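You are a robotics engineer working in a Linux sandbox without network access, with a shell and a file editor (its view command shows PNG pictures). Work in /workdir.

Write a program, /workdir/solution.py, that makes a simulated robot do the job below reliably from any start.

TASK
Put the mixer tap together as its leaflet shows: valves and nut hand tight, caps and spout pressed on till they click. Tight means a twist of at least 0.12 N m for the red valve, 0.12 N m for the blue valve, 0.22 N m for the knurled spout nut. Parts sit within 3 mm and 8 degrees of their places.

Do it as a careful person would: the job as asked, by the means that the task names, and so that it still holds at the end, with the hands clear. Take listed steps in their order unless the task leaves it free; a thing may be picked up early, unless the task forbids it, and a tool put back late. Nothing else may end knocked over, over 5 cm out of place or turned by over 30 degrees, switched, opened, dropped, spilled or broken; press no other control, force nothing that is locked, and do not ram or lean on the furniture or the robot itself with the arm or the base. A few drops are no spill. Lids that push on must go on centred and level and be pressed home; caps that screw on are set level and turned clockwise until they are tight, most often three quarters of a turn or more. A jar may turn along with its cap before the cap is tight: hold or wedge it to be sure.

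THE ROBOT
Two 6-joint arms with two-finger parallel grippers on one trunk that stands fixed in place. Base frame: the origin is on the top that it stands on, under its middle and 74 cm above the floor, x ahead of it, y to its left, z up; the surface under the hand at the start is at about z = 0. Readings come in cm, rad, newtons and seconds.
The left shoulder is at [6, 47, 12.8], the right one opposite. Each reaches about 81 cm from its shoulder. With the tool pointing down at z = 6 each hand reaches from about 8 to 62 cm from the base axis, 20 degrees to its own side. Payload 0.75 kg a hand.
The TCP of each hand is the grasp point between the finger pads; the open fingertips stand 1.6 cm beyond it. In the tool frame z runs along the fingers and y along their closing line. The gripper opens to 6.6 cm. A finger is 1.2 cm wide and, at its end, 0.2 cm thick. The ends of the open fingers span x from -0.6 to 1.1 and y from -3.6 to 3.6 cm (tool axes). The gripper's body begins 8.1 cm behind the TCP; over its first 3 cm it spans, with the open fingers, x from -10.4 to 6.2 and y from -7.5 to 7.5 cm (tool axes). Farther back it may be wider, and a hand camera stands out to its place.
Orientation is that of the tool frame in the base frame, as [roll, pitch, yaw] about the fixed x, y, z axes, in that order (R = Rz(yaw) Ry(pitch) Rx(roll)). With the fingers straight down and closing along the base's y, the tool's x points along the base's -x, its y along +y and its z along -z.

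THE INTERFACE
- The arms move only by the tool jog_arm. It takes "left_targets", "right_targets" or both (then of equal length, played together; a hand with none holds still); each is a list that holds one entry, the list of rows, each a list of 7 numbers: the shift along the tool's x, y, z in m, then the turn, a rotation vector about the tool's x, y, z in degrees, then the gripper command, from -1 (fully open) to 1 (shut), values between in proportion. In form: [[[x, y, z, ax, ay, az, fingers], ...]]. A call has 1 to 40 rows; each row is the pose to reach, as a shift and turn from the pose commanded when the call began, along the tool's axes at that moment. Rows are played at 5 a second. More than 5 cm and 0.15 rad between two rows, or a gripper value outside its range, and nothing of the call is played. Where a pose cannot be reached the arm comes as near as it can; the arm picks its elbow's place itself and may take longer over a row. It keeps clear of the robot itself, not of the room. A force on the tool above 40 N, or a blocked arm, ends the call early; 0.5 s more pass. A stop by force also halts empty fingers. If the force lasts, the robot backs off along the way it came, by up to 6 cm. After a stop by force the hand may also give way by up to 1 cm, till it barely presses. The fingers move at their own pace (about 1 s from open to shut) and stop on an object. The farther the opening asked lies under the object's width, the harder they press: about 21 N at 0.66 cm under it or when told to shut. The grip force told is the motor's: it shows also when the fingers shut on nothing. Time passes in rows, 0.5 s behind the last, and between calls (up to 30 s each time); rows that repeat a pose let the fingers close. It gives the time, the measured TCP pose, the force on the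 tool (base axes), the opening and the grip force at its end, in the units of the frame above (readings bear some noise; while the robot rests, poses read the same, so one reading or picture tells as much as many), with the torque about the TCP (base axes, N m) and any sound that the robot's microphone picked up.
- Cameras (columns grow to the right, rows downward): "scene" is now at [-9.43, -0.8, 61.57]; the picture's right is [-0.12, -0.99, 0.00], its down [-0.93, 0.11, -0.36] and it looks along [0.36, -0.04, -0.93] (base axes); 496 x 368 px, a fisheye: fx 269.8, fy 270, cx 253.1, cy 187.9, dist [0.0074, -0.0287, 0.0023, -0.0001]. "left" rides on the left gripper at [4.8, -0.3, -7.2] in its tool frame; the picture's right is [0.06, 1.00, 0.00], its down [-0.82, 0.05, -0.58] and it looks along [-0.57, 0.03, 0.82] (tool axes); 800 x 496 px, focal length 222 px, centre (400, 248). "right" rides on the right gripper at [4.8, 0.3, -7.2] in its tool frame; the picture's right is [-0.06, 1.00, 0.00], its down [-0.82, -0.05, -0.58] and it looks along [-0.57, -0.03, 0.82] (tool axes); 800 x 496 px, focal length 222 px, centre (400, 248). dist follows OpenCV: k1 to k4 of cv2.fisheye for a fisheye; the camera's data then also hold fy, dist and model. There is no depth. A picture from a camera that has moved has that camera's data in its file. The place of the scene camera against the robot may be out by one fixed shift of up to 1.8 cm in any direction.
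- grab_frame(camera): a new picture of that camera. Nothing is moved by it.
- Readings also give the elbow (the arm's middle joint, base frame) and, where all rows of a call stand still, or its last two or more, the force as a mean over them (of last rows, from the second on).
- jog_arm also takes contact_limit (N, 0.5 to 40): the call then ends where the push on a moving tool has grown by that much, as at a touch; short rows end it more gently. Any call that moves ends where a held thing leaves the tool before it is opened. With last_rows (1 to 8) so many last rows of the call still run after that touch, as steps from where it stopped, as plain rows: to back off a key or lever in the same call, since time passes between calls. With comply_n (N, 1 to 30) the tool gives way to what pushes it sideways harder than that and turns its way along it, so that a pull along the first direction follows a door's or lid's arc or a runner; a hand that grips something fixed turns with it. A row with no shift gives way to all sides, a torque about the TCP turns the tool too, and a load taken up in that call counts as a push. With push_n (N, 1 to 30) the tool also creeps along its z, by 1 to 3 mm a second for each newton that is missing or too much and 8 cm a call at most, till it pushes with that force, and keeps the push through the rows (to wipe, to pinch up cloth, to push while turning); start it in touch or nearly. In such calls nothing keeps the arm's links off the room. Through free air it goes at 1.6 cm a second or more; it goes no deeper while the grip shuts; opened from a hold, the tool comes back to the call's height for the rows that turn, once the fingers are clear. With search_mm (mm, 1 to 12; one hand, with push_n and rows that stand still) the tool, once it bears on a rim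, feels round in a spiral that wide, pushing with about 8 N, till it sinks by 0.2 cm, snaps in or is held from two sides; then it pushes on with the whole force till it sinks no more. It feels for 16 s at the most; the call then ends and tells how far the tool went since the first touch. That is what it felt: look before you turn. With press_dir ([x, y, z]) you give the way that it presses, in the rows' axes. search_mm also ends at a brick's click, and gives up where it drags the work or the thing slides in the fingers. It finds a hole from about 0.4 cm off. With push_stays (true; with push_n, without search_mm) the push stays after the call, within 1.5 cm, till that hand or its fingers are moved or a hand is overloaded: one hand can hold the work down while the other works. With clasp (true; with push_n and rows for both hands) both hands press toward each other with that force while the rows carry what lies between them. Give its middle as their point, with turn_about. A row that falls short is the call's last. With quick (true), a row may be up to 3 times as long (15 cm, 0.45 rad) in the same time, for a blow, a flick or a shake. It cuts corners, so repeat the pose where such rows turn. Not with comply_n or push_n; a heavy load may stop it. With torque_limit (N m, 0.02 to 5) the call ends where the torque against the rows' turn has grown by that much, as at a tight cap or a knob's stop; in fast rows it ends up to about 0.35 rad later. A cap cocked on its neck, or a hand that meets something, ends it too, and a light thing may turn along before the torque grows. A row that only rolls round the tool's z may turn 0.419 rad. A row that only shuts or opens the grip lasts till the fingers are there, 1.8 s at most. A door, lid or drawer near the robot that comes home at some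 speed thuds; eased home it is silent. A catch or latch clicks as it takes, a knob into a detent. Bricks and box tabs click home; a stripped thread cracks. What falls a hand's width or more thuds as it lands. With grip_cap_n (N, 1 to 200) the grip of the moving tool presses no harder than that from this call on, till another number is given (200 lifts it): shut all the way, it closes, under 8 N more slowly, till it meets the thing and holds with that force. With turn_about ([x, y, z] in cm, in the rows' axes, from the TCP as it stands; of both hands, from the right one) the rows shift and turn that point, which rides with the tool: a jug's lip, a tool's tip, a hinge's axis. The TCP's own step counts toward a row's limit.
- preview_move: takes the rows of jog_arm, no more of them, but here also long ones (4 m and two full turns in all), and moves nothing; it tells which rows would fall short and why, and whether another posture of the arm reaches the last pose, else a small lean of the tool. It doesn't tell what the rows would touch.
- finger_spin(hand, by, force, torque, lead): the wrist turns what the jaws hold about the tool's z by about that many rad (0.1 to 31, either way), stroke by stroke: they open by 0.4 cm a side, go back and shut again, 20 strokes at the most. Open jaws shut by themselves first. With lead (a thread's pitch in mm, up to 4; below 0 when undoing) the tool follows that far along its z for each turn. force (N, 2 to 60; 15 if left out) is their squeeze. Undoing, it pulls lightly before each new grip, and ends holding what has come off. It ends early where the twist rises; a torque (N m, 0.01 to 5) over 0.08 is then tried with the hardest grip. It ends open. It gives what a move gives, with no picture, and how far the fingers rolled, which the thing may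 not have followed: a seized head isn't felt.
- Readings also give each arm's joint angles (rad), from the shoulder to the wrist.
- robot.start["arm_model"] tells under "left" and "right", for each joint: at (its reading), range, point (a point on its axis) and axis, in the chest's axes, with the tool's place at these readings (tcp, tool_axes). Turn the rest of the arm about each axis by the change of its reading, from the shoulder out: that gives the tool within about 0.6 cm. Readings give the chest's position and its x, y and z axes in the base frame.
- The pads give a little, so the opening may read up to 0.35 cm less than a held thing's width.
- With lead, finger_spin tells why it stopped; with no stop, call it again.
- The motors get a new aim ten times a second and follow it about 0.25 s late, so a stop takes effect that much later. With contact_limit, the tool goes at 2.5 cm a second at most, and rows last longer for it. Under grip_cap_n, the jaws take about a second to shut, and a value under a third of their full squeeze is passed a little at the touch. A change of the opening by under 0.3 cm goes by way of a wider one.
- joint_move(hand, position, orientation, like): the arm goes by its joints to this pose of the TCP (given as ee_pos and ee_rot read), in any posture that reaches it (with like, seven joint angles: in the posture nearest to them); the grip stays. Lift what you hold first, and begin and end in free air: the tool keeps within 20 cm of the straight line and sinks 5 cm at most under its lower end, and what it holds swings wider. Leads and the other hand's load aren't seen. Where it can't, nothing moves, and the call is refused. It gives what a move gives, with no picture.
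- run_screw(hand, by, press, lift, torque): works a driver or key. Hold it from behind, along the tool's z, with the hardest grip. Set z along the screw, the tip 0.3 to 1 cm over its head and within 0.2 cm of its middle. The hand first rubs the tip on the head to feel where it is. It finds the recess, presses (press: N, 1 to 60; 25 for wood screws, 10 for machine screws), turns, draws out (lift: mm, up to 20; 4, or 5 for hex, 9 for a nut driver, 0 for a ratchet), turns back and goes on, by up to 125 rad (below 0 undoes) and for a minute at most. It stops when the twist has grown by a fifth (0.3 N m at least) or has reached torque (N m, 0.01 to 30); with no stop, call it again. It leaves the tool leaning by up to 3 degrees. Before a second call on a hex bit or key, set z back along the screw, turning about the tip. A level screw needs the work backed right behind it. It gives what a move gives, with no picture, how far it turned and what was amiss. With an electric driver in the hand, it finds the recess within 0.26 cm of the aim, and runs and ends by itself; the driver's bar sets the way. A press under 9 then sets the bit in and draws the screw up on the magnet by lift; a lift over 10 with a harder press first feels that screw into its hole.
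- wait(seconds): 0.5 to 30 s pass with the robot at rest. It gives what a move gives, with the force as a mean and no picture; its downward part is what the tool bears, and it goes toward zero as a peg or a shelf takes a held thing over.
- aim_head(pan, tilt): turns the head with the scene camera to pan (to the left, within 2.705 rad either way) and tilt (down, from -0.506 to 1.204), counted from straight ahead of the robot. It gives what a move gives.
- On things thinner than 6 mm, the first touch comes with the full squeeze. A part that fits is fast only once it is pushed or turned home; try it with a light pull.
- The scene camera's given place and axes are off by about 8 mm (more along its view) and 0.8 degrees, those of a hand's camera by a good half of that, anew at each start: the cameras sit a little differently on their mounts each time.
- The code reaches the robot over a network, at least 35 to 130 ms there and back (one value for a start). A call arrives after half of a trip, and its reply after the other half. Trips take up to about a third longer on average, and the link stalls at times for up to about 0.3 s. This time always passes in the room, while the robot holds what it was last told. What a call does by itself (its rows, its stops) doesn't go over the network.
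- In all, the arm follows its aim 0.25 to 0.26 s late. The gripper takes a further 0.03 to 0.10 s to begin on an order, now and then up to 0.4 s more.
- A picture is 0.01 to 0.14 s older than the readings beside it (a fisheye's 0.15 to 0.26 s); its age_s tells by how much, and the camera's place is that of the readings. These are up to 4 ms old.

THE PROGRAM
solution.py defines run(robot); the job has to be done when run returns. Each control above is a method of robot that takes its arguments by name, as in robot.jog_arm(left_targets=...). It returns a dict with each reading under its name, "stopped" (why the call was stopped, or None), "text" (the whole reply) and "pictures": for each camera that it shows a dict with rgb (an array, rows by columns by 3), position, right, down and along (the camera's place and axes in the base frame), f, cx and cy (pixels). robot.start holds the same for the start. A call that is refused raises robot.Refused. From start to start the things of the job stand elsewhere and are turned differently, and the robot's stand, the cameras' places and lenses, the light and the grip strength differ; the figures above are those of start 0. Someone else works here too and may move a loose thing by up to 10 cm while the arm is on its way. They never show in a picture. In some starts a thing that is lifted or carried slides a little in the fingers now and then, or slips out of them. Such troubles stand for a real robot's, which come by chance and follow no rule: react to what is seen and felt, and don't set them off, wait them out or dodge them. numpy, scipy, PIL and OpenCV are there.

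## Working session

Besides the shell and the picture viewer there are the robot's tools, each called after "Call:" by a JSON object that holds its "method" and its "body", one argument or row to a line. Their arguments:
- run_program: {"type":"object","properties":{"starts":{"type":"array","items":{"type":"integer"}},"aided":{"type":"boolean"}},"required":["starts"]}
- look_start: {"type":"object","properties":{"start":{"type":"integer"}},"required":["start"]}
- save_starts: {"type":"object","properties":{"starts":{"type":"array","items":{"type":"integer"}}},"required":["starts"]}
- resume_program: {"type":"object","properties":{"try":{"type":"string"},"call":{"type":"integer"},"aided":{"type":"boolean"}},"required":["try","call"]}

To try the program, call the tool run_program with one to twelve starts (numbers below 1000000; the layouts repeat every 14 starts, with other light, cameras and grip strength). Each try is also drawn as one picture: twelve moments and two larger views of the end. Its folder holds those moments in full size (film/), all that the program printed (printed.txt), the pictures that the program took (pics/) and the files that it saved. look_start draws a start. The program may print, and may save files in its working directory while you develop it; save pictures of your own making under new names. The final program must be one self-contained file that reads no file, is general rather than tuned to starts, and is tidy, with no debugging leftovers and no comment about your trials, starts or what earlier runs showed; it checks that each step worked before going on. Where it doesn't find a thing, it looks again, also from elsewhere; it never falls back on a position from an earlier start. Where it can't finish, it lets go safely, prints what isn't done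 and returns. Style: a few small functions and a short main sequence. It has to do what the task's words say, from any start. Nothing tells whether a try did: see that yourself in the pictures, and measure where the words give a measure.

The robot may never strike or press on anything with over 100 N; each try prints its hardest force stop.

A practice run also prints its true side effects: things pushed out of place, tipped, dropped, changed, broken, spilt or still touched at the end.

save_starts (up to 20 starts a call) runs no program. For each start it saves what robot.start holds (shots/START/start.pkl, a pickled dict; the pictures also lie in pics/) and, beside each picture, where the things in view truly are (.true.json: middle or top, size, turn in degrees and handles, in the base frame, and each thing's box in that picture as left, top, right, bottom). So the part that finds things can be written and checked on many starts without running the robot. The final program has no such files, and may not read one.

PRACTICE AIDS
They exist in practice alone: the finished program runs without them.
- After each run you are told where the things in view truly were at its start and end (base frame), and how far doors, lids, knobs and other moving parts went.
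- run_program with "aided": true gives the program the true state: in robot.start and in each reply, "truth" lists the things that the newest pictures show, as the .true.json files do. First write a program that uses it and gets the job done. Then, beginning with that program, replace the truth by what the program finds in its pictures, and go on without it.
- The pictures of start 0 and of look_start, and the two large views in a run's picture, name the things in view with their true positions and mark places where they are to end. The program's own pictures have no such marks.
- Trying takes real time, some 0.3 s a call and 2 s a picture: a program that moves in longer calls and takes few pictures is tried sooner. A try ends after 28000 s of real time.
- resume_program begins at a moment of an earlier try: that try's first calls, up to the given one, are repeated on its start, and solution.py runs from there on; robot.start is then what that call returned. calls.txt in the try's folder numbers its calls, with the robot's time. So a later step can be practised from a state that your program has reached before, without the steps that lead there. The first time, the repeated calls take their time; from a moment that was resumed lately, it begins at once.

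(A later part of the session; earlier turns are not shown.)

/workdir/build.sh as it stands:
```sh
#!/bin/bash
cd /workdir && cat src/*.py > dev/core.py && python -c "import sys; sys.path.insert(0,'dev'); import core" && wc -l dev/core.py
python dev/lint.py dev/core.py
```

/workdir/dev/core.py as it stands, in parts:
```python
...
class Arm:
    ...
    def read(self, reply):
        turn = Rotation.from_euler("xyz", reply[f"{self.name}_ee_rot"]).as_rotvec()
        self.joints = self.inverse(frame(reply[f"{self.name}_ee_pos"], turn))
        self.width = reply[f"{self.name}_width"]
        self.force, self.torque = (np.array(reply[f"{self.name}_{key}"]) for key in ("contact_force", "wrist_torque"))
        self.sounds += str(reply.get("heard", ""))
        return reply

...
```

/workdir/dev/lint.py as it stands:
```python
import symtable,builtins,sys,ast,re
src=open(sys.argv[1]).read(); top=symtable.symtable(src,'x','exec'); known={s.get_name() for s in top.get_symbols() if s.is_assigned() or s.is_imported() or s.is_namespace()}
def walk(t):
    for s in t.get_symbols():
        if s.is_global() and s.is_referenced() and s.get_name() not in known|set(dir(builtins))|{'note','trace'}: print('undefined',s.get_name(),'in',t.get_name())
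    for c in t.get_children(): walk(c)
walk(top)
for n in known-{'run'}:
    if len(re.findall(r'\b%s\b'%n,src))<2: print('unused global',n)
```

```bash
cd /workdir; cat src/60_planning.py src/65_bench.py
```

```text
# ---------------------------------------------------------------- planning

TABLE = box("table", (-200, 200), (-200, 200), (-5, 0))
LEANS, STEEP_LEANS = np.radians((0, 10, 18, 26, 36, -10, -20, -30)), np.radians((-34, -22, 0, 30, 44, 54))


def clearance(solids, centres, radii, far=4.0):
    """How far each ball is from the nearest solid, up to `far`."""
    flat, gaps = centres.reshape(-1, 3), np.broadcast_to(far + radii, centres.shape[:-1]).flatten()
    for solid in solids:
        near = np.flatnonzero(norm(flat - solid.middle, axis=1) < solid.radius + gaps)
        gaps[near] = np.minimum(gaps[near], (flat[near] @ solid.planes[:, :3].T + solid.planes[:, 3]).max(1))
    return gaps.reshape(centres.shape[:-1]) - radii


def crowding(arm, poses, width, solids):
    """A cost for each pose, which grows as the hand nears the solids or the table."""
    centres, radii = arm.balls(arm.joints_for(poses), width)
    gaps = clearance(solids, centres, radii, far=2.0)
    gaps = np.minimum(gaps, np.where(radii > 1, centres[..., 2] - radii - 0.3, 2))
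    return (0.1 * np.maximum(1.5 - gaps, 0) ** 2 + 10 * np.maximum(0.2 - gaps, 0)).sum(-1)


def lookout(pose, rise, aside=2.5):
    """A pose above and ahead of the given one, from which the fingers do not hide its place."""
    return frame(unit(pose[..., :3, 0] * (1, 1, 0)) * -aside + (0, 0, rise)) @ pose


def awkwardness(arm, tools, width, rise, solids):
    """A cost for coming down into each of these tool poses from `rise` above it; infinite out of reach."""
    joints = arm.joints_for(tools)
    costs = 0.1 * joints[:, 5] ** 2 + 0.1 / np.maximum(joints[:, 2] - 0.4, 0.01) ** 2 + 8 * np.maximum(1.5 - arm.body_gap(tools), 0) ** 2
    for failed in arm.failures:
        costs += 12 * np.exp(-norm(untwist(inv(failed) @ tools) / (4, 4, 4, 0.3, 0.3, 0.3), axis=1) ** 2)
    fine = arm.reaches(tools) & arm.reaches(up(rise + 0.5) @ tools) & arm.reaches(lookout(tools, rise))
    if fine.any():
        costs[fine] += crowding(arm, tools[fine], width, solids) + crowding(arm, lookout(tools[fine], rise), WIDEST, solids)
    return np.where(fine, costs, np.inf)


def rise_over(part, tool):
    """How far a hand that grips the part has to rise to be clear of it."""
    top = max(solid.points[:, 2].max() for solid in part.solids)
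    return np.clip(top - apply(tool, [PAD])[0, 2], 0.3, 6.2) + 1.7


def grips(part):
    """Groups of tool poses that take the part; those of one group hold it alike."""
    kind, axis = part.kind, part.pose[:3, 2]
    point = apply(part.pose, [(0, 0, kind.grip if axis[2] > 0.7 else kind.waist)])[0]
    if part.upright or (kind is HANDLE and axis[2] > 0.7):
        yaws = heading(part.pose) + (np.array([0, np.pi]) if kind is RING and point[2] > 1.6 else kind.headings)
        return [up(0.35 * abs(lean) * (kind.height > 1)) @ pointing(point, yaws, lean) @ frame(-PAD)
                for lean in LEANS if kind is not RING or abs(lean) < 0.2]
    point[2] = max(point[2], 0.85)
    groups = [ALL_ROUND] if axis[2] < -0.85 else np.arctan2(axis[1], axis[0]) + np.array([[0], [np.pi]])
    return [pointing(point, yaws, lean) @ frame(-PAD) for lean in STEEP_LEANS for yaws in groups]


def onto_tap(kind, place):
    """The ways in which a part may go onto the tap: its poses, their costs, and how far above them the hand stops and starts."""
    def ways(hold):
        spins = kind.headings - kind.headings[0] if kind.keyed else ALL_ROUND
        swivels_in_fingers = kind is HANDLE and hold[2, 2] > -0.97
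        return place @ about("z", spins), 80 * swivels_in_fingers, max(kind.inside - kind.seat - 0.4, 0), kind.clear - kind.seat + 1.8
    return ways


def onto_table(kind, spot):
    """The ways in which a part may be put on the table: as upright as the hand can turn it, with little drop."""
    def ways(hold):
        leans = np.radians(np.arange(-60, 91, 6))
        turned = pointing((0, 0, 0), 0, leans) @ hold
        if hold[2, 2] < -0.85:
            return spot @ about("z", ALL_ROUND), 0, 0, 2
        turned[:, :3, 3] = -apply(turned, kind.points).mean(1) + turned[:, :3, 3]
        turned[:, 2, 3] -= apply(turned, kind.points)[..., 2].min(1)
        balls = hand_balls(kind.width)
        drops = np.maximum((balls[:, 3] + 0.7 * (balls[:, 3] > 1) - apply(turned @ inv(hold), balls[:, :3])[..., 2]).max(1), 0)
        turned[:, 2, 3] += drops
        costs = (tilt_of(turned) / (0.15 if kind.height > 6 else 0.45)) ** 2 + drops
        best = np.argsort(costs)[:3]
        return (spot @ about("z", ALL_ROUND)[:, None] @ turned[best]).reshape(-1, 4, 4), np.tile(costs[best], len(ALL_ROUND)), 0, 2
    return ways


Leg = collections.namedtuple("Leg", "cost arm hold goal")


def best_leg(bench, part, ways):
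    """The best way for one arm to take a part and bring it to a goal; the hold is the part's pose in the tool's frame."""
    solids, width, legs = bench.obstacles(part), part.kind.opening, [Leg(np.inf, None, None, None)]
    for arm, tools in itertools.product(bench.arms, grips(part)):
        taking = awkwardness(arm, tools, width, rise_over(part, tools[0]) + 1, solids)
        if taking.min() < np.inf:
            hold = inv(tools[taking.argmin()]) @ part.pose
            goals, costs, low, high = ways(hold)
            costs = costs + awkwardness(arm, up(low) @ goals @ inv(hold), width, high - low, solids)
            leaning = tilt_of(about("x", np.pi) @ tools[0]) ** 2 * (15 if part.upright else 2)
            legs.append(Leg(taking.min() + costs.min() + leaning, arm, hold, goals[costs.argmin()]))
    return min(legs, key=lambda leg: leg.cost)


def free_spot(bench, part, shared=False):
    """An open place on the table, not far from the part; a shared one lies in reach of both arms."""
    spots = lattice(np.arange(-27, -6), np.arange(-36, 37), [0])
    room = clearance(bench.obstacles(part), spots + (0, 0, 0.3), 0.0, far=part.kind.radius + (5 if part.upright else 9))
    spans = np.array([norm(spots[:, :2] - apply(arm.base, [arm.shoulder])[0, :2], axis=1) for arm in bench.arms])
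    nearest = norm(part.pose[:2, 3] - [apply(arm.base, [arm.shoulder])[0, :2] for arm in bench.arms], axis=1).argmin()
    stretch = np.maximum(abs((spans.max(0) if shared else spans[nearest]) - 42) - 11, 0)
    return frame(spots[np.argmax(room - 0.4 * stretch - 0.02 * norm(spots - part.pose[:3, 3], axis=1))])


def raised(arm, pose, height):
    """The pose lifted to that height, and drawn towards the shoulder as far as the arm's reach demands."""
    inward = unit((apply(arm.base, [arm.shoulder])[0] - pose[:3, 3]) * (1, 1, 0))
    shifts = np.r_[np.arange(0, 15, 0.5), -np.arange(0, 15, 0.5)]
    poses = frame(shifts[:, None] * inward + (0, 0, max(height - pose[2, 3], 0))) @ pose
    fine = arm.reaches(poses)
    return poses[fine.argmax()] if fine.any() else pose


def lift(arm, rise):
    stopped = arm.settle(raised(arm, arm.pose, arm.pose[2, 3] + rise))
    if stopped:
        raise Trouble(f"the {arm.name} hand cannot rise: {stopped}")


def travel(bench, arm, goal, opening=None):
    """Moves the hand to the goal, over everything that is in its way."""
    for other in bench.arms:
        if other is not arm and not other.parked:
            park(bench, other)
    solids, routes, width = [TABLE, *bench.obstacles(arm.part)], [], max(arm.width, opening or arm.opening)
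    load = [np.column_stack([apply(arm.hold, arm.part.kind.balls[:, :3]), arm.part.kind.balls[:, 3]])] if arm.part else ()
    for height in max(arm.pose[2, 3], goal[2, 3]) + np.arange(0, 24, 2):
        corners = [raised(arm, arm.pose, height), raised(arm, goal, height)]
        path = np.vstack([arm.joints_for(corners[0]), arm.route(*arm.joints_for(np.array(corners)), 2.0)])
        gap = clearance(solids, *arm.balls(path, width, load)).min()
        routes.append((min(gap, 1.8) - 0.02 * height, corners))
        if gap > 1.8:
            break
    arm.parked = False
    stops = [arm.pose, *max(routes, key=lambda route: route[0])[1], goal]
    arm.move(*[pose for pose, last in zip(stops[1:-1], stops) if min(norm(pose - last), norm(pose - goal)) > 0.2], goal, opening=opening)


def park(bench, arm):
    arm.parked = True
    travel(bench, arm, arm.base @ pointing((25, 38 * arm.side, 28), -0.4 * arm.side), opening=WIDEST)
    arm.parked = True

# ---------------------------------------------------------------- the bench and what is on it

# Views for the left hand, mirrored for the right one: x, y, z, and yaw and lean in degrees.
TABLE_VIEWS = [(30, 38, 25, 0, 0), (39, 44, 25, 35, 0), (42, 32, 24, 0, 12), (39, 17, 23, -20, 15), (31, 16, 23, -90, 0),
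               (27, 13, 22, 0, 0), (18, 15, 22, -5, -5), (19, 17, 22, -90, 0), (13, 23, 22, -150, 0), (9, 21, 23, 155, 0),
               (15, 29, 23, 0, 0), (27, 30, 24, 80, 0)]
JIG_VIEWS = [(-7, 4, 15, 0, 5), (-3, 9, 14, -80, -5), (0, 12, 14, -130, 0), (-8, 12, 14, -35, 20), (-4, 6, 16, 40, -5),
             (-3, 3, 12, -30, -8)]
ALL_PARTS = [PLATE, SPOUT, RED_VALVE, BLUE_VALVE, RED_CAP, BLUE_CAP, LIMITER, NUT, *[RING] * 3, *[HANDLE] * 2, *[SHROUD] * 2, *[SEAT] * 2]


def view_pose(arm, x, y, z, yaw, lean):
    return pointing((x, y * arm.side, z), np.radians(yaw) * arm.side, np.radians(lean))


class Bench:
    """The two arms and all that is known of the things on the table, in the jig's frame."""

    def __init__(self, robot):
        self.robot, self.arms = robot, [Arm(robot, name) for name in ("left", "right")]
        self.parts, self.fixtures, self.clutter, self.robot_solids = [], {}, [], []
        self.last_seen, self.random = np.array([-15.0, 0, 0]), np.random.default_rng(0)

    def obstacles(self, without=None):
        others = [*self.fixtures.values(), *(part for part in self.parts if part is not without)]
        return [*JIG, *self.robot_solids, *self.clutter, *(hull for thing in others for hull in thing.hulls)]

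    def solids(self, without=None):
        others = [*self.fixtures.values(), *(part for part in self.parts if part is not without)]
        return [*JIG, *(solid for thing in others for solid in thing.solids)]

    def tap(self):
        return [*JIG, *(solid for part in self.parts if part.fitted and part.kind not in BUSHES for solid in part.solids)]

    def spout_home(self):
        return self.fixtures[STAND].pose @ up(0.6)

    def busy_arms(self):
        return [arm for arm in self.arms if not arm.parked]

    def fitted(self, kind, y):
        return next((part for part in self.parts if part.fitted and part.kind is kind and abs(part.pose[1, 3] - y) < 2), None)

    def missing(self):
        counts = collections.Counter(ALL_PARTS) - collections.Counter(part.kind for part in self.parts)
        return list(counts.elements())

    def lose(self, part):
        self.parts.remove(part)
        self.last_seen = part.pose[:3, 3]

    def set_up(self):
        """Finds the jig, calibrates both arms on it and takes stock of the table."""
        for arm in self.arms:
            arm.move(pointing((25, 38 * arm.side, 28), -0.4 * arm.side))
        base, pictures = inv(find_jig(self.robot)), []
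        self.robot_solids = [solid.moved(base) for solid in (cylinder("black", 5.5, -1, 8), cylinder("black", 3, -1, 60))]
        for arm in self.arms:
            arm.base = arm.first_base = base
            calibrate_mount(arm)
            poses = [*(base @ view_pose(arm, *view) for view in TABLE_VIEWS), *(view_pose(arm, *view) for view in JIG_VIEWS)]
            for index, pose in enumerate(poses):
                if index == len(TABLE_VIEWS):
                    arm.move(raised(arm, poses[index], 24))
                arm.move(raised(arm, pose, 0))
                pictures.append(arm.look())
                sight_jig(pictures[-1], JIG)
            if len(arm.jig_views) < 4:
                raise Trouble(f"the {arm.name} hand's camera does not find the jig")
            arm.move(raised(arm, arm.pose, 24), base @ pointing((25, 38 * arm.side, 28), -0.4 * arm.side))
        for picture in pictures:
            picture.pose = picture.arm.pose_at(picture.joints) @ picture.arm.mount
        self.take_stock(pictures, fallen=False)
        self.clutter = unknown_things(pictures, self.solids())

    def take_stock(self, pictures, fallen):
        """Forgets the loose parts that are no longer where they were, and looks for all that are missing."""
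        for picture in pictures:
            picture.materials = materials_in(picture)
        for kind in STAND, RACK, LEAFLET:
            if kind not in self.fixtures:
                fit = max(find(pictures, kind, 0, [], self.solids()), key=lambda fit: fit.quality)
                self.fixtures[kind] = Part(kind, frame(fit.pose[:3, 3] * (1, 1, 0)) @ about("z", heading(fit.pose)))
        self.parts = [part for part in self.parts if part.fitted or self.still_there(pictures, part)]
        for kind, count in collections.Counter(self.missing()).items():
            for fit in sorted(self.sightings(pictures, kind, fallen), key=lambda fit: -fit.quality):
                alone = all(norm((fit.pose - part.pose)[:3, 3]) > 1.5 for part in self.parts if part.kind is kind)
                if count and alone and fit.quality > kind.sure * (1 if fallen else 0.8):
                    note("found", kind.name, fit.quality, fit.pose[:3, 3], np.degrees(tilt_of(fit.pose)))
                    self.parts.append(Part(kind, fit.pose))
                    count -= 1

    def still_there(self, pictures, part):
        points = apply(part.pose, part.kind.balls[:, :3])
        views = [view for view in best_views(pictures, points, 4)
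                 if sample(view.free, view.project(points)).all() and unit(view.pose[:3, 3] - points[0])[2] > 0.6]
        return len(views) < 2 or locate(views, part.kind, part.pose, 0.4, self.solids(part)).quality > 0.17

    def sightings(self, pictures, kind, fallen):
        """Fits of a kind of part wherever it may rest."""
        supports = [*self.fixtures[RACK].solids] if kind is RING or fallen else []
        for part in self.parts:
            if part.kind is PLATE and kind.radius < 4 and (part.fitted or kind.colour not in ("chrome", "black")):
                supports += part.solids
        if kind.radius < 4 and fallen:
            supports += [*JIG[:4], *self.fixtures[STAND].solids[:2]]
        others = [solid for solid in (*self.solids(), *self.robot_solids, *self.clutter) if solid not in supports]
        tilts = [0] * (kind is not SPOUT) + [*kind.tilts] * fallen
        fits = [fit for tilt in tilts for fit in find(pictures, kind, tilt, supports, others)]
        if kind is SPOUT:
            home = self.spout_home()
            fits.append(locate(best_views(pictures, apply(home, kind.balls[:, :3]), 5, 0), kind, home, 0.3, self.solids()))
        return fits

    def look_from(self, arm, poses):
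        pictures = []
        for pose in poses:
            for height in pose[2, 3] + np.array([0, 4, 8]):
                view = raised(arm, pose, height)
                if arm.reaches(view) and crowding(arm, view, WIDEST, self.obstacles()) < 0.05:
                    travel(self, arm, view, opening=WIDEST)
                    pictures.append(arm.look())
                    break
        return pictures

    def search(self):
        """Looks for the missing parts: round where one was seen last, then all over the table, from other places each time."""
        for attempt in range(3):
            if not self.missing():
                return
            shift = frame(self.random.uniform(-2, 2, 3) * (1, 1, 0))
            if attempt:
                pictures = [picture for arm in self.arms
                            for picture in self.look_from(arm, [shift @ arm.base @ view_pose(arm, *view) for view in TABLE_VIEWS])]
            else:
                arm = min(self.arms, key=lambda arm: norm(apply(arm.base, [arm.shoulder]) - self.last_seen))
                yaw = np.arctan2(*(self.last_seen - apply(arm.base, [arm.shoulder])[0])[1::-1])
                middle = shift @ frame((*self.last_seen[:2], 17)) @ about("z", yaw)
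                views = [(7, 0, 0, 0, 10), (2, 8, 0, -50, 0), (-5, 5, 0, -20, 0), (-5, -5, 0, 20, 0), (2, -8, 0, 50, 0), (0, 0, 0, 0, -5)]
                pictures = self.look_from(arm, [middle @ view_pose(arm, *view) for view in views])
            if pictures:
                self.take_stock(pictures, fallen=True)
```

```bash
cd /workdir; cat src/70_handling.py src/80_assembly.py src/90_main.py
```

```text
# ---------------------------------------------------------------- handling

def sight(bench, arm, part, hold):
    """Brings the open hand over a part that it is to hold so, and finds the part from two places on the way."""
    pictures, rise = [], rise_over(part, part.pose @ inv(hold))
    travel(bench, arm, lookout(part.pose @ inv(hold), rise + 1), opening=WIDEST)
    for within in 1.0, 0.3:
        pictures.append(arm.look())
        wobble = 0.004 if part.pose[2, 2] > 0.999 else 0.06
        fit = locate(pictures, part.kind, part.pose, within, bench.solids(part), wobble)
        note("located", fit.quality, (fit.pose - part.pose)[:3, 3])
        if fit.quality < 0.8 * part.kind.sure:
            if not part.fitted:
                bench.lose(part)
            raise Trouble(f"the {part.kind.name} is not where it was")
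        part.put(fit.pose)
        arm.settle(up(rise) @ part.pose @ inv(hold))


def close_on(arm, kind, tool):
    """Lowers the hand into the pose, shuts it and checks that it has the part. A ring is so flat that it takes a touch-down."""
    depth = 0.3 * (kind is RING)
    arm.grip(kind.opening)
    for _ in range(4):
        arm.settle(up(0.7) @ tool)
        stopped, miss = arm.settle(up(-depth) @ tool), (arm.pose - tool)[:3, 3]
        note("down", miss, arm.force)
        if stopped or arm.force[2] > 14 or (-0.25 - depth < miss[2] < 0.25 and abs(miss @ tool[:3, 0]) < 0.3):
            break
    if stopped or miss[2] > 0.45:
        raise Trouble(f"the hand does not get down to the {kind.name}")
    arm.grip(0)
    note("width", arm.width)
    if not kind.width - 0.5 < arm.width < max(kind.width + 0.4, 3.2 * (kind in (RED_VALVE, BLUE_VALVE))):
        raise Trouble(f"the fingers missed the {kind.name}")


def pick(bench, leg, part):
    """Takes the part, and notes its pose in the tool's frame as the arm's hold; along some axes the fingers centre it."""
    arm, kind = leg.arm, part.kind
    sight(bench, arm, part, leg.hold)
    off_rail_end = 0.03 * (bench.fixtures[RACK].pose - part.pose)[:3, 3] * (1, 1, 0) * (kind is RING and 1 < part.pose[2, 3] < 2)
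    close_on(arm, kind, frame(off_rail_end) @ part.pose @ inv(leg.hold))
    arm.part, arm.hold, arm.sounds = part, inv(arm.pose) @ part.pose, ""
    centred = {RING: [1, 2], HANDLE: [0, 1]}.get(kind, [1])
    arm.hold[centred, 3] = leg.hold[centred, 3]
    note("grip", arm.width, (arm.hold - leg.hold)[:3, 3])
    lift(arm, 3.2 if kind is SPOUT else 2)


def measure_hold(arm):
    """Corrects the hold by a picture of the held part, which it returns. The spout's weight may swivel it between the fingers."""
    picture, kind, pivot = arm.look(), arm.part.kind, arm.pose @ frame(PAD)
    guesses = pivot @ about("y", np.linspace(-0.39, 0.39, 27) if kind is SPOUT else np.zeros(1)) @ frame(-PAD) @ arm.hold
    fit = max((Fit([picture], kind.solids, guess, (0.2, 0.06, 0.15, 0.01, 0.04, 0.01), (8, 6, 4, 3, 2, 2), pivot=pivot)
               for guess in guesses), key=lambda fit: fit.quality)
    trace(arm, kind, "hold", fit.quality, fit.count, untwist(inv(pivot) @ fit.pose @ inv(arm.pose @ arm.hold) @ pivot) * (1, 1, 1, 57, 57, 57))
    arm.hold = inv(arm.pose) @ fit.pose
    picture.hide(kind.solids, fit.pose)
    return picture


def let_go(arm, part, pose):
    part.put(pose)
    arm.part = None
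    arm.grip(WIDEST)
    lift(arm, rise_over(part, arm.pose) + 0.5)


def set_down(bench, arm, goal):
    part = arm.part
    travel(bench, arm, up(2) @ goal @ inv(arm.hold))
    measure_hold(arm)
    for height in 0.6, -0.15:
        arm.settle(up(height) @ goal @ inv(arm.hold))
    held = arm.pose @ arm.hold
    ends = apply(held, part.kind.points)[:, :2]
    let_go(arm, part, frame((*(ends.min(0) + ends.max(0)) / 2, 0)) @ about("z", heading(held)))
    if tilt_of(goal) > 0.6:
        bench.lose(part)
        raise Trouble(f"the {part.kind.name} has been turned over")


def put_back(bench, arm):
    """Puts the held part on an open place of the table; the spout goes into its stand."""
    kind = arm.part.kind
    if kind is SPOUT:
        home = arm.part.pose if arm.part.pose[2, 2] > 0.999 else bench.spout_home()
        goals, costs, rise = home @ about("z", ALL_ROUND), 0.1 * abs(wrap(ALL_ROUND)), 4
    else:
        goals, costs, _, rise = onto_table(kind, free_spot(bench, arm.part))(arm.hold)
    goal = goals[np.argmin(costs + awkwardness(arm, goals @ inv(arm.hold), kind.opening, rise, bench.obstacles(arm.part)))]
    if kind is not SPOUT:
        return set_down(bench, arm, goal)
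    for _ in range(3):
        travel(bench, arm, up(rise) @ goal @ inv(arm.hold))
        measure_hold(arm)
        if lower(arm, goal):
            break
    let_go(arm, arm.part, goal)


def shift_to_table(bench, part, shared=False):
    """Moves a part to an open place of the table, upright if the hand can turn it so."""
    leg = best_leg(bench, part, onto_table(part.kind, free_spot(bench, part, shared)))
    note("to table", leg.cost, *((leg.arm.name, leg.goal[:3, 3], np.degrees(tilt_of(leg.goal))) if leg.arm else ()))
    if leg.cost > 150:
        raise Trouble(f"no hand can get at the {part.kind.name}")
    pick(bench, leg, part)
    set_down(bench, leg.arm, leg.goal)


# ---------------------------------------------------------------- assembly

TRIES = [(0, 0), (0, 0), (0.1, 0), (-0.05, 0.09), (-0.05, -0.09), (-0.14, 0)]
TIGHT = {RED_VALVE: 0.3, BLUE_VALVE: 0.3, NUT: 0.42}
THREAD, THREAD_TURN, STROKE = 0.5, 19.0, 4 * np.pi / 3
CLICKING = RED_CAP, BLUE_CAP, SPOUT
# The quality of fit that a part's empty place on the tap does not reach.
BEYOND_DOUBT = {SEAT: 0.45, LIMITER: 0.45, SHROUD: 0.39, RED_CAP: 0.41, BLUE_CAP: 0.41, HANDLE: 0.24, SPOUT: 0.25}


def tap_error(bench, picture, place):
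    """How far the tap lies from where the arm's calibration has it, as this picture shows."""
    pivot = frame(place[:3, 3])
    fit = Fit([picture], bench.tap(), np.eye(4), (0.3, 0.3, 0.2, 0.005, 0.005, 0.005), (8, 5, 3, 2, 2), pivot=pivot)
    note("tap", fit.quality, fit.count, untwist(inv(pivot) @ fit.pose @ pivot)[:3])
    return fit.pose if fit.quality > 0.2 else np.eye(4)


def lower(arm, goal):
    """Lowers the held part onto its place by short steps, and tries beside where it catches; tells whether it went in."""
    kind, level, drifts = arm.part.kind, arm.part.kind.entry, [np.zeros(2)]

    def tool_at(height, aside=(0, 0)):
        return frame((*aside, height - kind.seat)) @ goal @ inv(arm.hold)

    def foot():
        return (arm.pose @ arm.hold - goal)[:3, 3] + (0, 0, kind.seat)

    if kind.clear > kind.entry:
        arm.settle(tool_at(kind.clear + 1.2))
    for aside in TRIES:
        aside = aside - np.mean(drifts, 0)
        arm.hop(tool_at(level, aside), arm.hold[:3, 3])
        drifts.append(foot()[:2] - aside)
        trace(arm, kind, "hop", foot())
        while kind.inside < foot()[2] < level - 0.2:
            level = foot()[2]
            arm.settle(tool_at(max(level - 0.7, kind.inside - 0.5), foot()[:2] / 2))
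            trace(arm, kind, "step", foot())
        if kind is PLATE and foot()[2] > kind.inside:
            arm.press(8, search_mm=3)
            trace(arm, kind, "search", foot())
        if kind in BUSHES and 5.95 < foot()[2] < kind.inside:
            arm.settle(tool_at(5.7, foot()[:2] / 2))
            trace(arm, kind, "deep", foot())
        if foot()[2] < kind.inside and (kind not in (RED_CAP, BLUE_CAP) or norm(foot()[:2]) < 0.15):
            return True
        level = min(max(foot()[2], kind.inside) + 0.1, kind.entry)
    return False


def click_home(arm):
    for force in 5, 8, 11:
        if "snap" not in arm.sounds:
            arm.press(force)
            trace(arm, arm.part.kind, "press", arm.sounds)
    return "snap" in arm.sounds


def insert(bench, leg):
    """Puts the held part on its place, aiming by a picture of both."""
    arm, kind = leg.arm, leg.arm.part.kind
    rise = kind.clear - kind.seat + 1.8
    for _ in range(3):
        travel(bench, arm, lookout(leg.goal @ inv(arm.hold), rise))
        goal = tap_error(bench, measure_hold(arm), up(kind.entry - kind.seat) @ leg.goal) @ leg.goal
        tool = goal @ inv(arm.hold)
        if not arm.reaches(up(rise - 0.4) @ tool, slack=0.03) or tilt_of(inv(leg.hold) @ arm.hold) > (0.6 if kind is SPOUT else 0.2):
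            break
        entered = lower(arm, goal)
        if entered and (kind not in CLICKING or click_home(arm)):
            return let_go(arm, arm.part, up(THREAD * (kind in TIGHT)) @ leg.goal)
        lift(arm, tool[2, 3] + rise - 0.3 - arm.pose[2, 3])
        if entered:
            break
    raise Trouble(f"the {kind.name} did not go in")


def bore_contrast(picture, part):
    """How much browner the middle of a port's bottom is than its edge, which a bush down there covers."""
    def brownness(radius):
        points, eye = apply(part.pose, circle(radius, part.kind.height)), picture.pose[:3, 3]
        at_lip = points + (eye - points) * (LIP - points[0, 2]) / (eye[2] - points[0, 2])
        pixels = picture.project(points)
        colours = sample(picture.image, pixels) + 3.0
        in_view = (norm((at_lip - points.mean(0))[:, :2], axis=1) < 0.8) & (sample(picture.free, pixels) > 0)
        browns = np.log(colours[:, 0] / colours[:, 2])[in_view]
        return np.median(browns) if len(browns) > 5 else np.nan
    note("bore", brownness(0.15), brownness(0.62))
    return brownness(0.15) - brownness(0.62)


def hanging_poses(kind, pose, cocked):
    """Poses in which a part may hang over its place: at any height from there to where it enters, upright or cocked."""
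    lowest = kind.entry - 0.6 if kind in BUSHES else pose[2, 3]
    heights = np.linspace(lowest, kind.entry, 2 if kind.entry - lowest < 1 else 3) - pose[2, 3]
    turns = [(0, 0, 0), (0, 0, np.pi / 4), *circle(0.35, sides=6)] if cocked else [(0, 0, 0)]
    return [up(height) @ pose @ frame((0, 0, kind.waist), turn) @ up(-kind.waist) for height in heights for turn in turns]


def inspection_views(leg, height):
    """Tool poses over the leg's goal, as upright as the reach allows, from which the camera sees it aslant and from overhead."""
    hand = leg.goal @ inv(leg.hold) @ about("y", np.pi)
    for lean in np.linspace(0, np.arcsin(hand[2, 0]), 4):
        above = pointing((*leg.goal[:2, 3], height), heading(hand), lean)
        overhead = -(pointing((0, 0, 0), 0, lean) @ leg.arm.mount)[0, 3] - 12 * max(lean - 0.15, 0)
        views = [lookout(above, rise, aside) for rise, aside in ((0, -2.5), (0, overhead - 1.5), (1.5, overhead - 0.5), (1.5, -1))]
        if leg.arm.reaches(np.array(views)).all():
            break
    return [raised(leg.arm, view, 0) for view in views]


def inspect(bench, leg, kind, expected):
    """Looks, from several places, for a part that left the hand over the leg's goal; tells whether it is fitted.

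    It takes less to believe in a part that is expected there. One that hangs over its place counts as loose.
    """
    arm, part, pictures = leg.arm, Part(kind, up(THREAD * (kind in TIGHT)) @ leg.goal), []
    views = inspection_views(leg, max(part.pose[2, 3] + kind.height, LIP + 0.8) + 3.3)
    for pair, cocked in (views[:2], False), (views[2:], True):
        for view in pair:
            arm.move(view) if pictures else travel(bench, arm, view, opening=WIDEST)
            pictures.append(arm.look())
            pictures[-1].pose = inv(tap_error(bench, pictures[-1], part.pose)) @ pictures[-1].pose
        fit = max((locate(pictures, kind, pose, 0.3, bench.tap(), 0.08 if cocked else 0.05)
                   for pose in hanging_poses(kind, part.pose, cocked)), key=lambda fit: fit.quality)
        miss, certain = untwist(inv(part.pose) @ fit.pose), fit.quality > BEYOND_DOUBT.get(kind, 0.31)
        seen = certain or (expected and fit.quality > 0.2)
        trace(arm, kind, "seen", fit.quality, miss * (1, 1, 1, 57, 57, 57))
        if kind in BUSHES:
            part.fitted = any(bore_contrast(picture, part) > (0.2 if expected else 0.28) for picture in pictures[1:3])
        elif kind in CLICKING:
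            part.fitted = seen and "snap" in arm.sounds
        else:
            askew = abs(wrap(miss[5], 2 * np.pi / len(kind.headings))) * kind.keyed
            part.fitted = seen and norm(miss[:2]) < 0.3 and abs(miss[2]) < 0.45 and norm(miss[3:5]) < 0.1 and askew < 0.1
        if part.fitted:
            break
    if part.fitted or certain:
        bench.parts.append(part if part.fitted else Part(kind, fit.pose))
    return part.fitted


def look_again(bench, leg, kind):
    """Looks for a part that got lost over its place: there, elsewhere, and if it is nowhere else, there again."""
    inspect(bench, leg, kind, expected=False)
    bench.search()
    if kind in bench.missing():
        inspect(bench, leg, kind, expected=True)


def roll(arm, angle, step, sink=0.0, **options):
    """Turns the hand about its own axis, clockwise for angles above zero; returns how far it went."""
    shares = np.linspace(0, 1, int(abs(angle) / step) + 2)[1:]
    before = arm.joints[5]
    for rows in np.array_split(shares, len(shares) // 38 + 1):
        done = abs(arm.joints[5] - before) / abs(angle) if rows[0] > shares[0] else 0
        if arm.jog(np.outer([*rows, rows[-1]] - np.float64(done), (0, 0, sink, 0, 0, angle)), **options)["stopped"]:
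            break
    return abs(arm.joints[5] - before)


def tighten(arm, angle, torque):
    """Turns what the fingers hold by up to that angle, creeping once it resists; tells whether the torque was reached."""
    roll(arm, angle, 0.15, angle * THREAD / THREAD_TURN, torque_limit=torque / 2)
    for _ in range(5):
        if 0.1 < abs(arm.torque[2]) < torque:
            roll(arm, 0.05, 0.03)
    return abs(arm.torque[2]) >= torque


def screw(bench, part):
    """Turns a valve or the nut clockwise, stroke by stroke, until it holds against the twist asked for."""
    kind = part.kind
    holds = inv(pointing((0, 0, kind.grip + PAD[2]), kind.headings))
    options = [(awkwardness(arm, part.pose @ inv(holds), kind.opening, 4, bench.obstacles(part))
                + 9 * abs(arm.joints_for(part.pose @ inv(holds))[:, 5] - arm.side * STROKE / 2), arm) for arm in bench.arms]
    costs, arm = min(options, key=lambda option: option[0].min())
    hold = holds[costs.argmin()]
    sight(bench, arm, part, hold)
    upright = frame((*part.pose[:2, 3], 0)) @ about("z", heading(part.pose))
    for _ in range(9):
        close_on(arm, kind, up(kind.seat + THREAD * max(1 - part.turned / THREAD_TURN, 0)) @ upright @ inv(hold))
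        start, turned, tight = arm.joints[5], part.turned, False
        for _ in range(8):
            if not tight and abs(arm.joints[5] - start) < STROKE - 0.1:
                tight = tighten(arm, STROKE - abs(arm.joints[5] - start), TIGHT[kind])
                part.turned = turned + abs(arm.joints[5] - start)
                trace(arm, kind, "roll", part.turned, arm.torque[2], arm.width, (arm.pose @ hold - upright)[:3, 3])
        if tight:
            let_go(arm, part, frame((0, part.pose[1, 3], kind.seat)) @ about("z", heading(arm.pose @ hold)))
            if part.turned < 0.7 * THREAD_TURN:
                raise Trouble(f"the {kind.name} got tight too early")
            return
        arm.grip(kind.opening)
        roll(arm, -abs(arm.joints[5] - start), 0.35)
    raise Trouble(f"the {kind.name} does not get tight")


def clear_plate(bench):
    """Moves away what stands on the loose cover plate or hangs over it."""
    plates = [hull for part in bench.parts if part.kind is PLATE for hull in part.hulls]
    for part in [part for part in bench.parts if part.kind not in (PLATE, SPOUT)]:
        points = apply(part.pose, part.kind.points)
        if (clearance(plates, points * (1, 1, 0), 0.0)[points[:, 2] > PLATE.height + 0.15] < 0.4).any():
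            shift_to_table(bench, part)


def fetch(bench, kind, place):
    """Picks up a part for that place, by way of the table where one hand cannot do it all; one that hangs over it comes first."""
    bench.search()
    if kind is PLATE:
        clear_plate(bench)
    loose = [part for part in bench.parts if part.kind is kind and not part.fitted]
    hanging = [part for part in loose if norm((part.pose - place)[:2, 3]) < 3]
    choices = [(best_leg(bench, part, onto_tap(kind, place)), part) for part in hanging or loose]
    if not choices:
        raise Trouble(f"the {kind.name} is not to be found")
    leg, part = min(choices, key=lambda choice: (not choice[1].upright, choice[0].cost))
    note("LEG", leg.cost, leg.arm and leg.arm.name, part.pose[:3, 3], leg.arm and np.degrees(tilt_of(about("x", np.pi) @ leg.hold)))
    if kind is not SPOUT and (leg.cost > 60 or not part.upright):
        shift_to_table(bench, part, shared=part.upright)
        leg = best_leg(bench, part, onto_tap(kind, place))
    if leg.cost > 150:
        raise Trouble(f"no hand can bring the {kind.name} to the tap")
    pick(bench, leg, part)
    return leg


def put_on(bench, leg):
    part = leg.arm.part
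    insert(bench, leg)
    bench.lose(part)
    if not inspect(bench, leg, part.kind, expected=True):
        raise Trouble(f"the {part.kind.name} does not sit on its place")



# ---------------------------------------------------------------- the job

STEPS = [(PLATE, MIDDLE), (SEAT, LEFT), (SEAT, RIGHT), (LIMITER, MIDDLE), (RING, LEFT), (RING, MIDDLE), (RING, RIGHT),
         (RED_VALVE, LEFT), (BLUE_VALVE, RIGHT), (NUT, MIDDLE), (SHROUD, LEFT), (SHROUD, RIGHT), (HANDLE, LEFT), (HANDLE, RIGHT),
         (RED_CAP, LEFT), (BLUE_CAP, RIGHT), (SPOUT, MIDDLE)]


def recover(bench, arm):
    """Frees a hand after a mishap: what it still holds goes back on the table."""
    arm.failures.append(arm.pose)
    if arm.part and arm.width > arm.part.kind.width - 0.6 and not arm.dropped:
        try:
            put_back(bench, arm)
        except Trouble as trouble:
            print(f"Letting go: {trouble}.")
    if arm.part:
        bench.lose(arm.part)
        bench.last_seen = arm.pose[:3, 3]
    arm.part, arm.dropped = None, False
    arm.grip(arm.width + 1.2)
    arm.settle(raised(arm, arm.pose, min(arm.pose[2, 3] + 5, 16)))


def do_step(bench, kind, y):
    note("STEP", kind.name, y)
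    place, leg, lost_there = frame((0, y, kind.seat)) @ about("z", np.pi * (kind is SPOUT)), None, None
    for _ in range(12):
        try:
            if lost_there and kind in bench.missing():
                look_again(bench, lost_there, kind)
            if not bench.fitted(kind, y):
                leg = fetch(bench, kind, place)
                put_on(bench, leg)
            if kind in TIGHT:
                screw(bench, bench.fitted(kind, y))
            return
        except Trouble as trouble:
            print(f"Trying again: {trouble}.")
            note("TROUBLE", trouble)
            for arm in bench.busy_arms():
                recover(bench, arm)
            if norm((bench.last_seen - place[:3, 3])[:2]) < 4:
                lost_there = leg
    raise Trouble(f"the {kind.name} could not be fitted")


def run(robot):
    bench, steps = Bench(robot), list(STEPS)
    try:
        bench.set_up()
        while steps:
            do_step(bench, *steps[0])
            steps.pop(0)
        for arm in bench.arms:
            park(bench, arm)
        print("The tap is put together.")
    except (Trouble, robot.Refused) as trouble:
        for arm in bench.busy_arms():
            recover(bench, arm)
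        print(f"Stopped: {trouble}. Not done: {', '.join(kind.name for kind, _ in steps) or 'parking the arms'}.")
```

```bash
cd /workdir; cat dev/offs.py; echo ------; cat dev/offb.py; echo ------; cat dev/offp.py; echo -----; cat dev/off.py; echo ----; cat dev/wrap.py; cat solution.py; ls runs | tail -40; df -h /workdir | tail -1
```

```text
"""offline: the survey of wrapped runs against the truth"""
from off import *
from core import *
import collections
C.note=lambda *a:None
KINDS={'cover plate':PLATE,'valve seat':SEAT,'flow limiter':LIMITER,'seal ring':RING,'red valve':RED_VALVE,'blue valve':BLUE_VALVE,'knurled spout nut':NUT,'valve shroud':SHROUD,'cross handle':HANDLE,'red index cap':RED_CAP,'blue index cap':BLUE_CAP,'swan neck spout':SPOUT}
def survey(run):
    L=load(run); b=state_bench(L,'plate+0'); A={a.name:a for a in b.arms}; P=logpics(run,'survey')
    for p in P: p.arm=A[p.hand]; p.pose=p.arm.pose_at(p.joints)@p.arm.mount
    J=jig_of(int(run.split('start')[1])); T=collections.defaultdict(set)
    for p in P:
        for t in p.truth or []:
            if t['name'] in KINDS: T[KINDS[t['name']]].add(tuple(np.array(t['centre'])-J))
    return b,P,T
if __name__=='__main__':
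  for run in sys.argv[1:]:
    t0=time.time(); b,P,T=survey(run); old=b.fixtures; b.parts,b.fixtures,b.clutter=[],{},[]; Q=collections.defaultdict(list); s0=Bench.sightings
    def sg(s,pictures,kind,fallen):
        F=s0(s,pictures,kind,fallen)
        for f in F:
            c=apply(f.pose,[(kind.points.min(0)+kind.points.max(0))/2])[0]; Q[kind].append((f.quality,min(norm((c-t)[:2]) for t in T[kind])<.8,c))
        return F
    Bench.sightings=sg; b.take_stock(P,False); Bench.sightings=s0
    bad=[(p.kind.name,p.pose[:2,3].round(1)) for p in b.parts if min(norm((apply(p.pose,[(p.kind.points.min(0)+p.kind.points.max(0))/2])[0]-t)[:2]) for t in T[p.kind])>.8]
    tight=[f'{k.name.split()[-1]} {min([q for q,ok,c in v if ok] or [0]):.2f}/{max([q for q,ok,c in v if not ok] or [0]):.2f}' for k,v in Q.items() if min([q for q,ok,c in v if ok] or [0])-max([q for q,ok,c in v if not ok] or [0])<.12]
    print(run,'%.0fs'%(time.time()-t0),'missing',[k.name for k in b.missing()],'wrong',bad,'fixtures',np.array([norm((old[k].pose-b.fixtures[k].pose)[:3,3]) for k in old]),*tight,flush=True)
------
"""offline: bench from the pictures of run 015"""
from det import *
import aid
C.note=lambda *a:print('  ',*[np.round(x,2) if isinstance(x,(float,np.ndarray)) else x for x in a])
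def bench(k,cache=True):
    f=f'/workdir/tmp/bench{k}.pkl'; P,A,L=calibrated(f'015_start{k}')
    b=Bench.__new__(Bench); b.arms=list(A.values()); [setattr(a,"failures",[]) for a in b.arms]; b.parts,b.fixtures,b.clutter=[],{},[]; base=b.arms[0].first_base
    b.robot_solids=[s.moved(base) for s in (cylinder("black", 5.5, -1, 8), cylinder("black", 3, -1, 60))]; b.in_hand=None
    K={x.name:x for x in [*ALL_PARTS,STAND,RACK,LEAFLET]}
    if cache and os.path.exists(f):
        parts,fix,b.clutter=pickle.load(open(f,'rb')); b.parts=[Part(K[n],T) for n,T in parts]; b.fixtures={K[n]:Part(K[n],T) for n,T in fix}
    else:
        b.take_stock(P,False); b.clutter=unknown_things(P,b.solids())
        pickle.dump(([(p.kind.name,p.pose) for p in b.parts],[(p.kind.name,p.pose) for p in b.fixtures.values()],b.clutter),open(f,'wb'))
    return b,P
if __name__=='__main__':
  for k in map(int,sys.argv[1:]):
    t0=time.time(); b,P=bench(k,False); T=truths(P,k); J=jig_of(k)
    print(k,'%.0fs'%(time.time()-t0),'missing',[x.name for x in b.missing()],'err %.2f'%max(err(T,p.kind,p.pose,J) for p in b.parts),'clutter',len(b.clutter),[(*s.middle[:2].round().astype(int).tolist(),int(s.points[:,2].max())) for s in b.clutter if s.points[:,2].max()>3 or abs(s.middle[1])<36],flush=True)
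------
"""offline: the planner over all steps"""
from offb import *
for k in map(int,sys.argv[1:]):
    b,P=bench(k); out=[]; t0=time.time()
    for kind,y in STEPS:
        place=frame((0,y,kind.seat))@about('z',np.pi*(kind is SPOUT))
        def show(l): return '%s%.0f/%.0f'%(l.arm.name[0],l.cost,np.degrees(tilt_of(about('x',np.pi)@l.hold))) if l.arm else 'none'
        def shift(part,shared=False):
            leg=best_leg(b,part,onto_table(part.kind,free_spot(b,part,shared)))
            s='>%s%s'%(show(leg),leg.goal[:2,3].round() if leg.arm else part.pose[:2,3].round())
            if leg.arm: part.put(leg.goal)
            return s
        s=''
        if kind is PLATE:
            for part in [p for p in b.parts if p.kind is not RING and 1<p.pose[2,3]<1.7]: s+=shift(part)+' '
        leg,part=min([(best_leg(b,p,onto_tap(kind,place)),p) for p in b.parts if p.kind is kind and not p.fitted],key=lambda c:c[0].cost)
        s+=show(leg)
        if leg.cost>60 and kind is not SPOUT: s+=str(part.pose[:2,3].round())+shift(part,True); leg=best_leg(b,part,onto_tap(kind,place)); s+=' '+show(leg)
        part.put(leg.goal if leg.arm else place); part.fitted=True; out.append(kind.name[-3:]+':'+s)
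    print(k,*out,'%.0fs'%(time.time()-t0),flush=True)
-----
from data import *
import core as C, time
JIG={0:(33.2,-4),6:(33.2,-4),2:(33.2,-9),7:(33.2,-9),9:(33.2,-9),10:(38.2,-14)}
def jig_of(k): return np.r_[JIG.get(k%14,(38.2,-4)),0]
class Fake:
    def __init__(s,L): s.L=L; s.start=s.un(L[0]['r'])
    def un(s,r): return {**r,'pictures':{c:unpack(p) for c,p in r['pictures'].items()}}
    def grab_frame(s,camera): return s.un(s.e['r'])
DEG=np.array([1,1,1,57.3,57.3,57.3])
def draw(p,solids,T,k=1,im=None,col=(0,255,0),**kw):
    im=cv2.resize(p.image,None,fx=k,fy=k,interpolation=cv2.INTER_CUBIC) if im is None else im
    X=C.visible_edges(p,solids,T,2.0/k**.5,**kw)[0]
    if len(X):
      for u,v in (p.project(C.apply(T,X))+.5)*k-.5: cv2.circle(im,(int(round(u)),int(round(v))),0,col,1)
    return im
def logpics(run,tag=None,hand=None):
    L=load(run); out=[]; files=picfiles(run,L)
    for d in L['pics']:
        if (tag is None or tag in d['tag']) and (hand is None or hand==d['hand']):
            rgb=cv2.imread(files[d['n']])[:,:,::-1].copy(); p=C.Picture({**d['data'],'rgb':rgb}); p.rgb=rgb
            for k in d:
                setattr(p,k,d[k])
            p.truth=d['data']['truth']; p.hide(C.fingers(p.width,8)+C.knuckles(p.width),p.tool,3); out.append(p)
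    return out
def crop(p,X,r=50,k=4,im=None,flip=True):
    im=cv2.resize(p.rgb,None,fx=k,fy=k,interpolation=cv2.INTER_CUBIC) if im is None else im
    u,v=((p.project(np.array(X,float))+.5)*k).astype(int); z=cv2.getRectSubPix(im,(2*r*k,2*r*k),(float(u),float(v)))
    return np.ascontiguousarray(z[::-1,::-1] if flip else z)
def picfiles(run,L):
    fs=sorted((f for f in glob.glob(f'/workdir/runs/{run}/pics/*.png') if int(os.path.basename(f).split('_')[0])>0),key=lambda f:int(os.path.basename(f).split('_')[0]))
    ns=[c['n'] for c in L['calls'] if c['name']=='grab_frame']
    return dict(zip(ns[::-1],fs[::-1]))
def calibrated(run,tag='survey'):
    L=load(run); P=logpics(run,tag); A={}
    for d in L['arms']:
        a=C.Arm.__new__(C.Arm); vars(a).update(d); A[a.name]=a
    for p in P: p.arm=A[p.hand]; p.pose=p.arm.pose_at(p.joints)@p.arm.mount
    return P,A,L
def ticks(im,x0,x1,y0,y1,k,step=2):
    for x in range(int(x0)+1,int(x1)+1):
        if x%step==0: cv2.line(im,(0,int((x1-x)*k)),(6,int((x1-x)*k)),(255,0,255),1); cv2.putText(im,str(x),(8,int((x1-x)*k)+3),0,.35,(255,0,255))
    for y in range(int(y0)+1,int(y1)+1):
        if y%step==0: cv2.line(im,(int((y1-y)*k),0),(int((y1-y)*k),6),(255,0,255),1); cv2.putText(im,str(y),(int((y1-y)*k)-9,16),0,.35,(255,0,255))
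    return im
def ortho(P,z,x0,x1,y0,y1,k=20,step=2):
    X,Y=np.meshgrid(np.arange(x1,x0,-1/k),np.arange(y1,y0,-1/k),indexing='ij'); G=np.stack([X,Y,X*0+z],-1); S=0; W=1e-9
    for p in P:
        u=p.project(G); d=G-p.pose[:3,3]; w=C.sample(p.free,u)*(d[...,2]**2/(d**2).sum(-1)**2*400)**3; S=S+C.sample(p.rgb,u)*w[...,None]; W=W+w
    return ticks((S/W[...,None]).astype('u1'),x0,x1,y0,y1,k,step)
def runpic(run,n,L=None):
    """the picture taken in call n of a wrapped run, with the calibration of its step"""
    L=L or load(run); d=[d for d in L['pics'] if d['n']==n][0]; rgb=cv2.imread(picfiles(run,L)[n])[:,:,::-1].copy(); p=C.Picture({**d['data'],'rgb':rgb}); p.rgb=rgb
    for k in d: setattr(p,k,d[k])
    p.truth=d['data']['truth']; p.hide(C.fingers(p.width,8)+C.knuckles(p.width),p.tool,3); return p
def notes(run,*words): return [(int(l.split()[0]),l.rstrip()) for l in open(f'/workdir/runs/{run}/notes.txt') if l[0].isdigit() and all(w in l for w in words)]
def state_bench(L,tag):
    st=[s for s in L['states'] if s['tag']==tag][0]; K={x.name:x for x in [*C.ALL_PARTS,C.STAND,C.RACK,C.LEAFLET]}; b=C.Bench.__new__(C.Bench); b.arms=[]
    for d in st['arms']: a=C.Arm.__new__(C.Arm); vars(a).update(d); b.arms.append(a)
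    b.parts=[]
    for n,T,f in st['parts']: p=C.Part(K[n],T); p.fitted=f; b.parts.append(p)
    b.fixtures={K[n]:C.Part(K[n],T) for n,T in st['fixtures']}; b.clutter=st['clutter']; b.robot_solids=[s.moved(b.arms[0].first_base) for s in (C.cylinder("black",5.5,-1,8),C.cylinder("black",3,-1,60))]
    return b
----
"""dev only: runs core with logging"""
from harness import *
from core import *
KINDS={'cover plate':PLATE,'valve seat':SEAT,'flow limiter':LIMITER,'seal ring':RING,'red valve':RED_VALVE,'blue valve':BLUE_VALVE,'knurled spout nut':NUT,'valve shroud':SHROUD,'cross handle':HANDLE,'red index cap':RED_CAP,'blue index cap':BLUE_CAP,'swan neck spout':SPOUT}
B=[]
def trace(arm,kind,label,*values,picture=None):
    T=[t for t in S['last'].get('truth',[]) if KINDS.get(t['name']) is kind]; extra=()
    if T:
        t=min(T,key=lambda t:norm((np.array(t['centre'])-JIGAT-arm.pose[:3,3])[:2])); c=np.array(t['centre'])-JIGAT
        extra='| true',np.array([c[0],wrap(c[1],9),t['foot_top_z'][0]]),'tilt',t['tilt'],'yaw',t['yaw']
    note(label,*values,*extra)
C.trace=trace
_note=C.note
def note2(*a):
    if a[0]=='STEP': S['tag']=a[1].split()[-1]+'%+d'%a[2]; save()
    _note(*a)
C.note=note2
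_init=C.Bench.__init__
def init(s,r): _init(s,r); B.append(s)
C.Bench.__init__=init
STATES=[]
def save():
    b=B[0]; STATES.append(dict(n=S['n'],tag=S['tag'],parts=[(p.kind.name,p.pose,p.fitted) for p in b.parts],fixtures=[(p.kind.name,p.pose) for p in b.fixtures.values()],clutter=b.clutter,arms=copy.deepcopy([{**strip(a)} for a in b.arms])))
    dump(arms=[strip(a) for a in b.arms],states=STATES)
def run(robot):
    robot=Proxy(robot); S['tag']='survey'
    try: C.run(robot)
    except Exception: print(traceback.format_exc()[-700:]); note(traceback.format_exc())
    finally: S['tag']='end'; save()
import sys; sys.path.insert(0,'/workdir/dev')
from wrap import run
015_start1
015_start10
015_start11
015_start12
015_start13
015_start2
015_start3
015_start5
015_start6
015_start7
015_start8
017_start1
017_start12
017_start7
018_start0
018_start10
018_start15
018_start18
018_start2
018_start20
018_start25
018_start3
018_start4
018_start5
018_start7
018_start9
019_start0
019_start1
020_start28
020_start29
020_start30
020_start32
020_start33
020_start34
020_start36
020_start37
020_start38
020_start39
020_start40
020_start41
/dev/vda        252G  5.7G   76G   8% /
```

```bash
cd /workdir; export OMP_NUM_THREADS=1 OPENBLAS_NUM_THREADS=1; ./build.sh; cd dev
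python - <<'E'
import re
s=open('offs.py').read()
s=s.replace("min(norm((c-t)[:2]) for t in T[kind])<.8","min([norm((c-t)[:2]) for t in T[kind]] or [9])<.8").replace("for t in T[p.kind])>.8]","for t in T[p.kind] or [np.full(3,99.)])>.8]")
open('offs.py','w').write(s)
E
(timeout 550 python offs.py 020_start28 020_start29 020_start30 020_start32 020_start33 020_start34 > ../tmp/s1.txt 2>&1 &) ; timeout 550 python offs.py 020_start36 020_start37 020_start38 020_start39 020_start40 020_start41 > ../tmp/s2.txt 2>&1; sleep 5; cat ../tmp/s1.txt ../tmp/s2.txt
```

```text
1596 dev/core.py
020_start28 53s missing [] wrong [] fixtures [0.03 0.   0.06] ring 0.31/0.25
020_start29 48s missing [] wrong [] fixtures [0.01 0.01 0.06] handle 0.29/0.23 seat 0.35/0.27
020_start30 60s missing ['valve shroud'] wrong [('spout', array([  5. , -22.5]))] fixtures [0.05 0.   0.03] spout 0.00/0.38 shroud 0.15/0.18
020_start32 58s missing [] wrong [] fixtures [0.03 0.   0.01] plate 0.16/0.27 ring 0.28/0.20 handle 0.30/0.23
020_start33 54s missing [] wrong [] fixtures [0.02 0.   0.  ] plate 0.21/0.13 shroud 0.18/0.20
020_start34 56s missing [] wrong [] fixtures [0.04 0.   0.09] plate 0.17/0.12
020_start36 57s missing [] wrong [] fixtures [0.03 0.01 0.58] plate 0.18/0.17 handle 0.39/0.33
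020_start37 50s missing [] wrong [] fixtures [0.01 0.07 0.02]
020_start38 53s missing [] wrong [] fixtures [0.05 0.   0.02] plate 0.17/0.14 valve 0.13/0.13
020_start39 58s missing [] wrong [] fixtures [0.11 0.01 0.11]
020_start40 52s missing [] wrong [] fixtures [0.04 0.   0.04] seat 0.40/0.31
020_start41 57s missing [] wrong [] fixtures [0.03 0.02 0.05] plate 0.20/0.15 ring 0.35/0.27 handle 0.46/0.36
```

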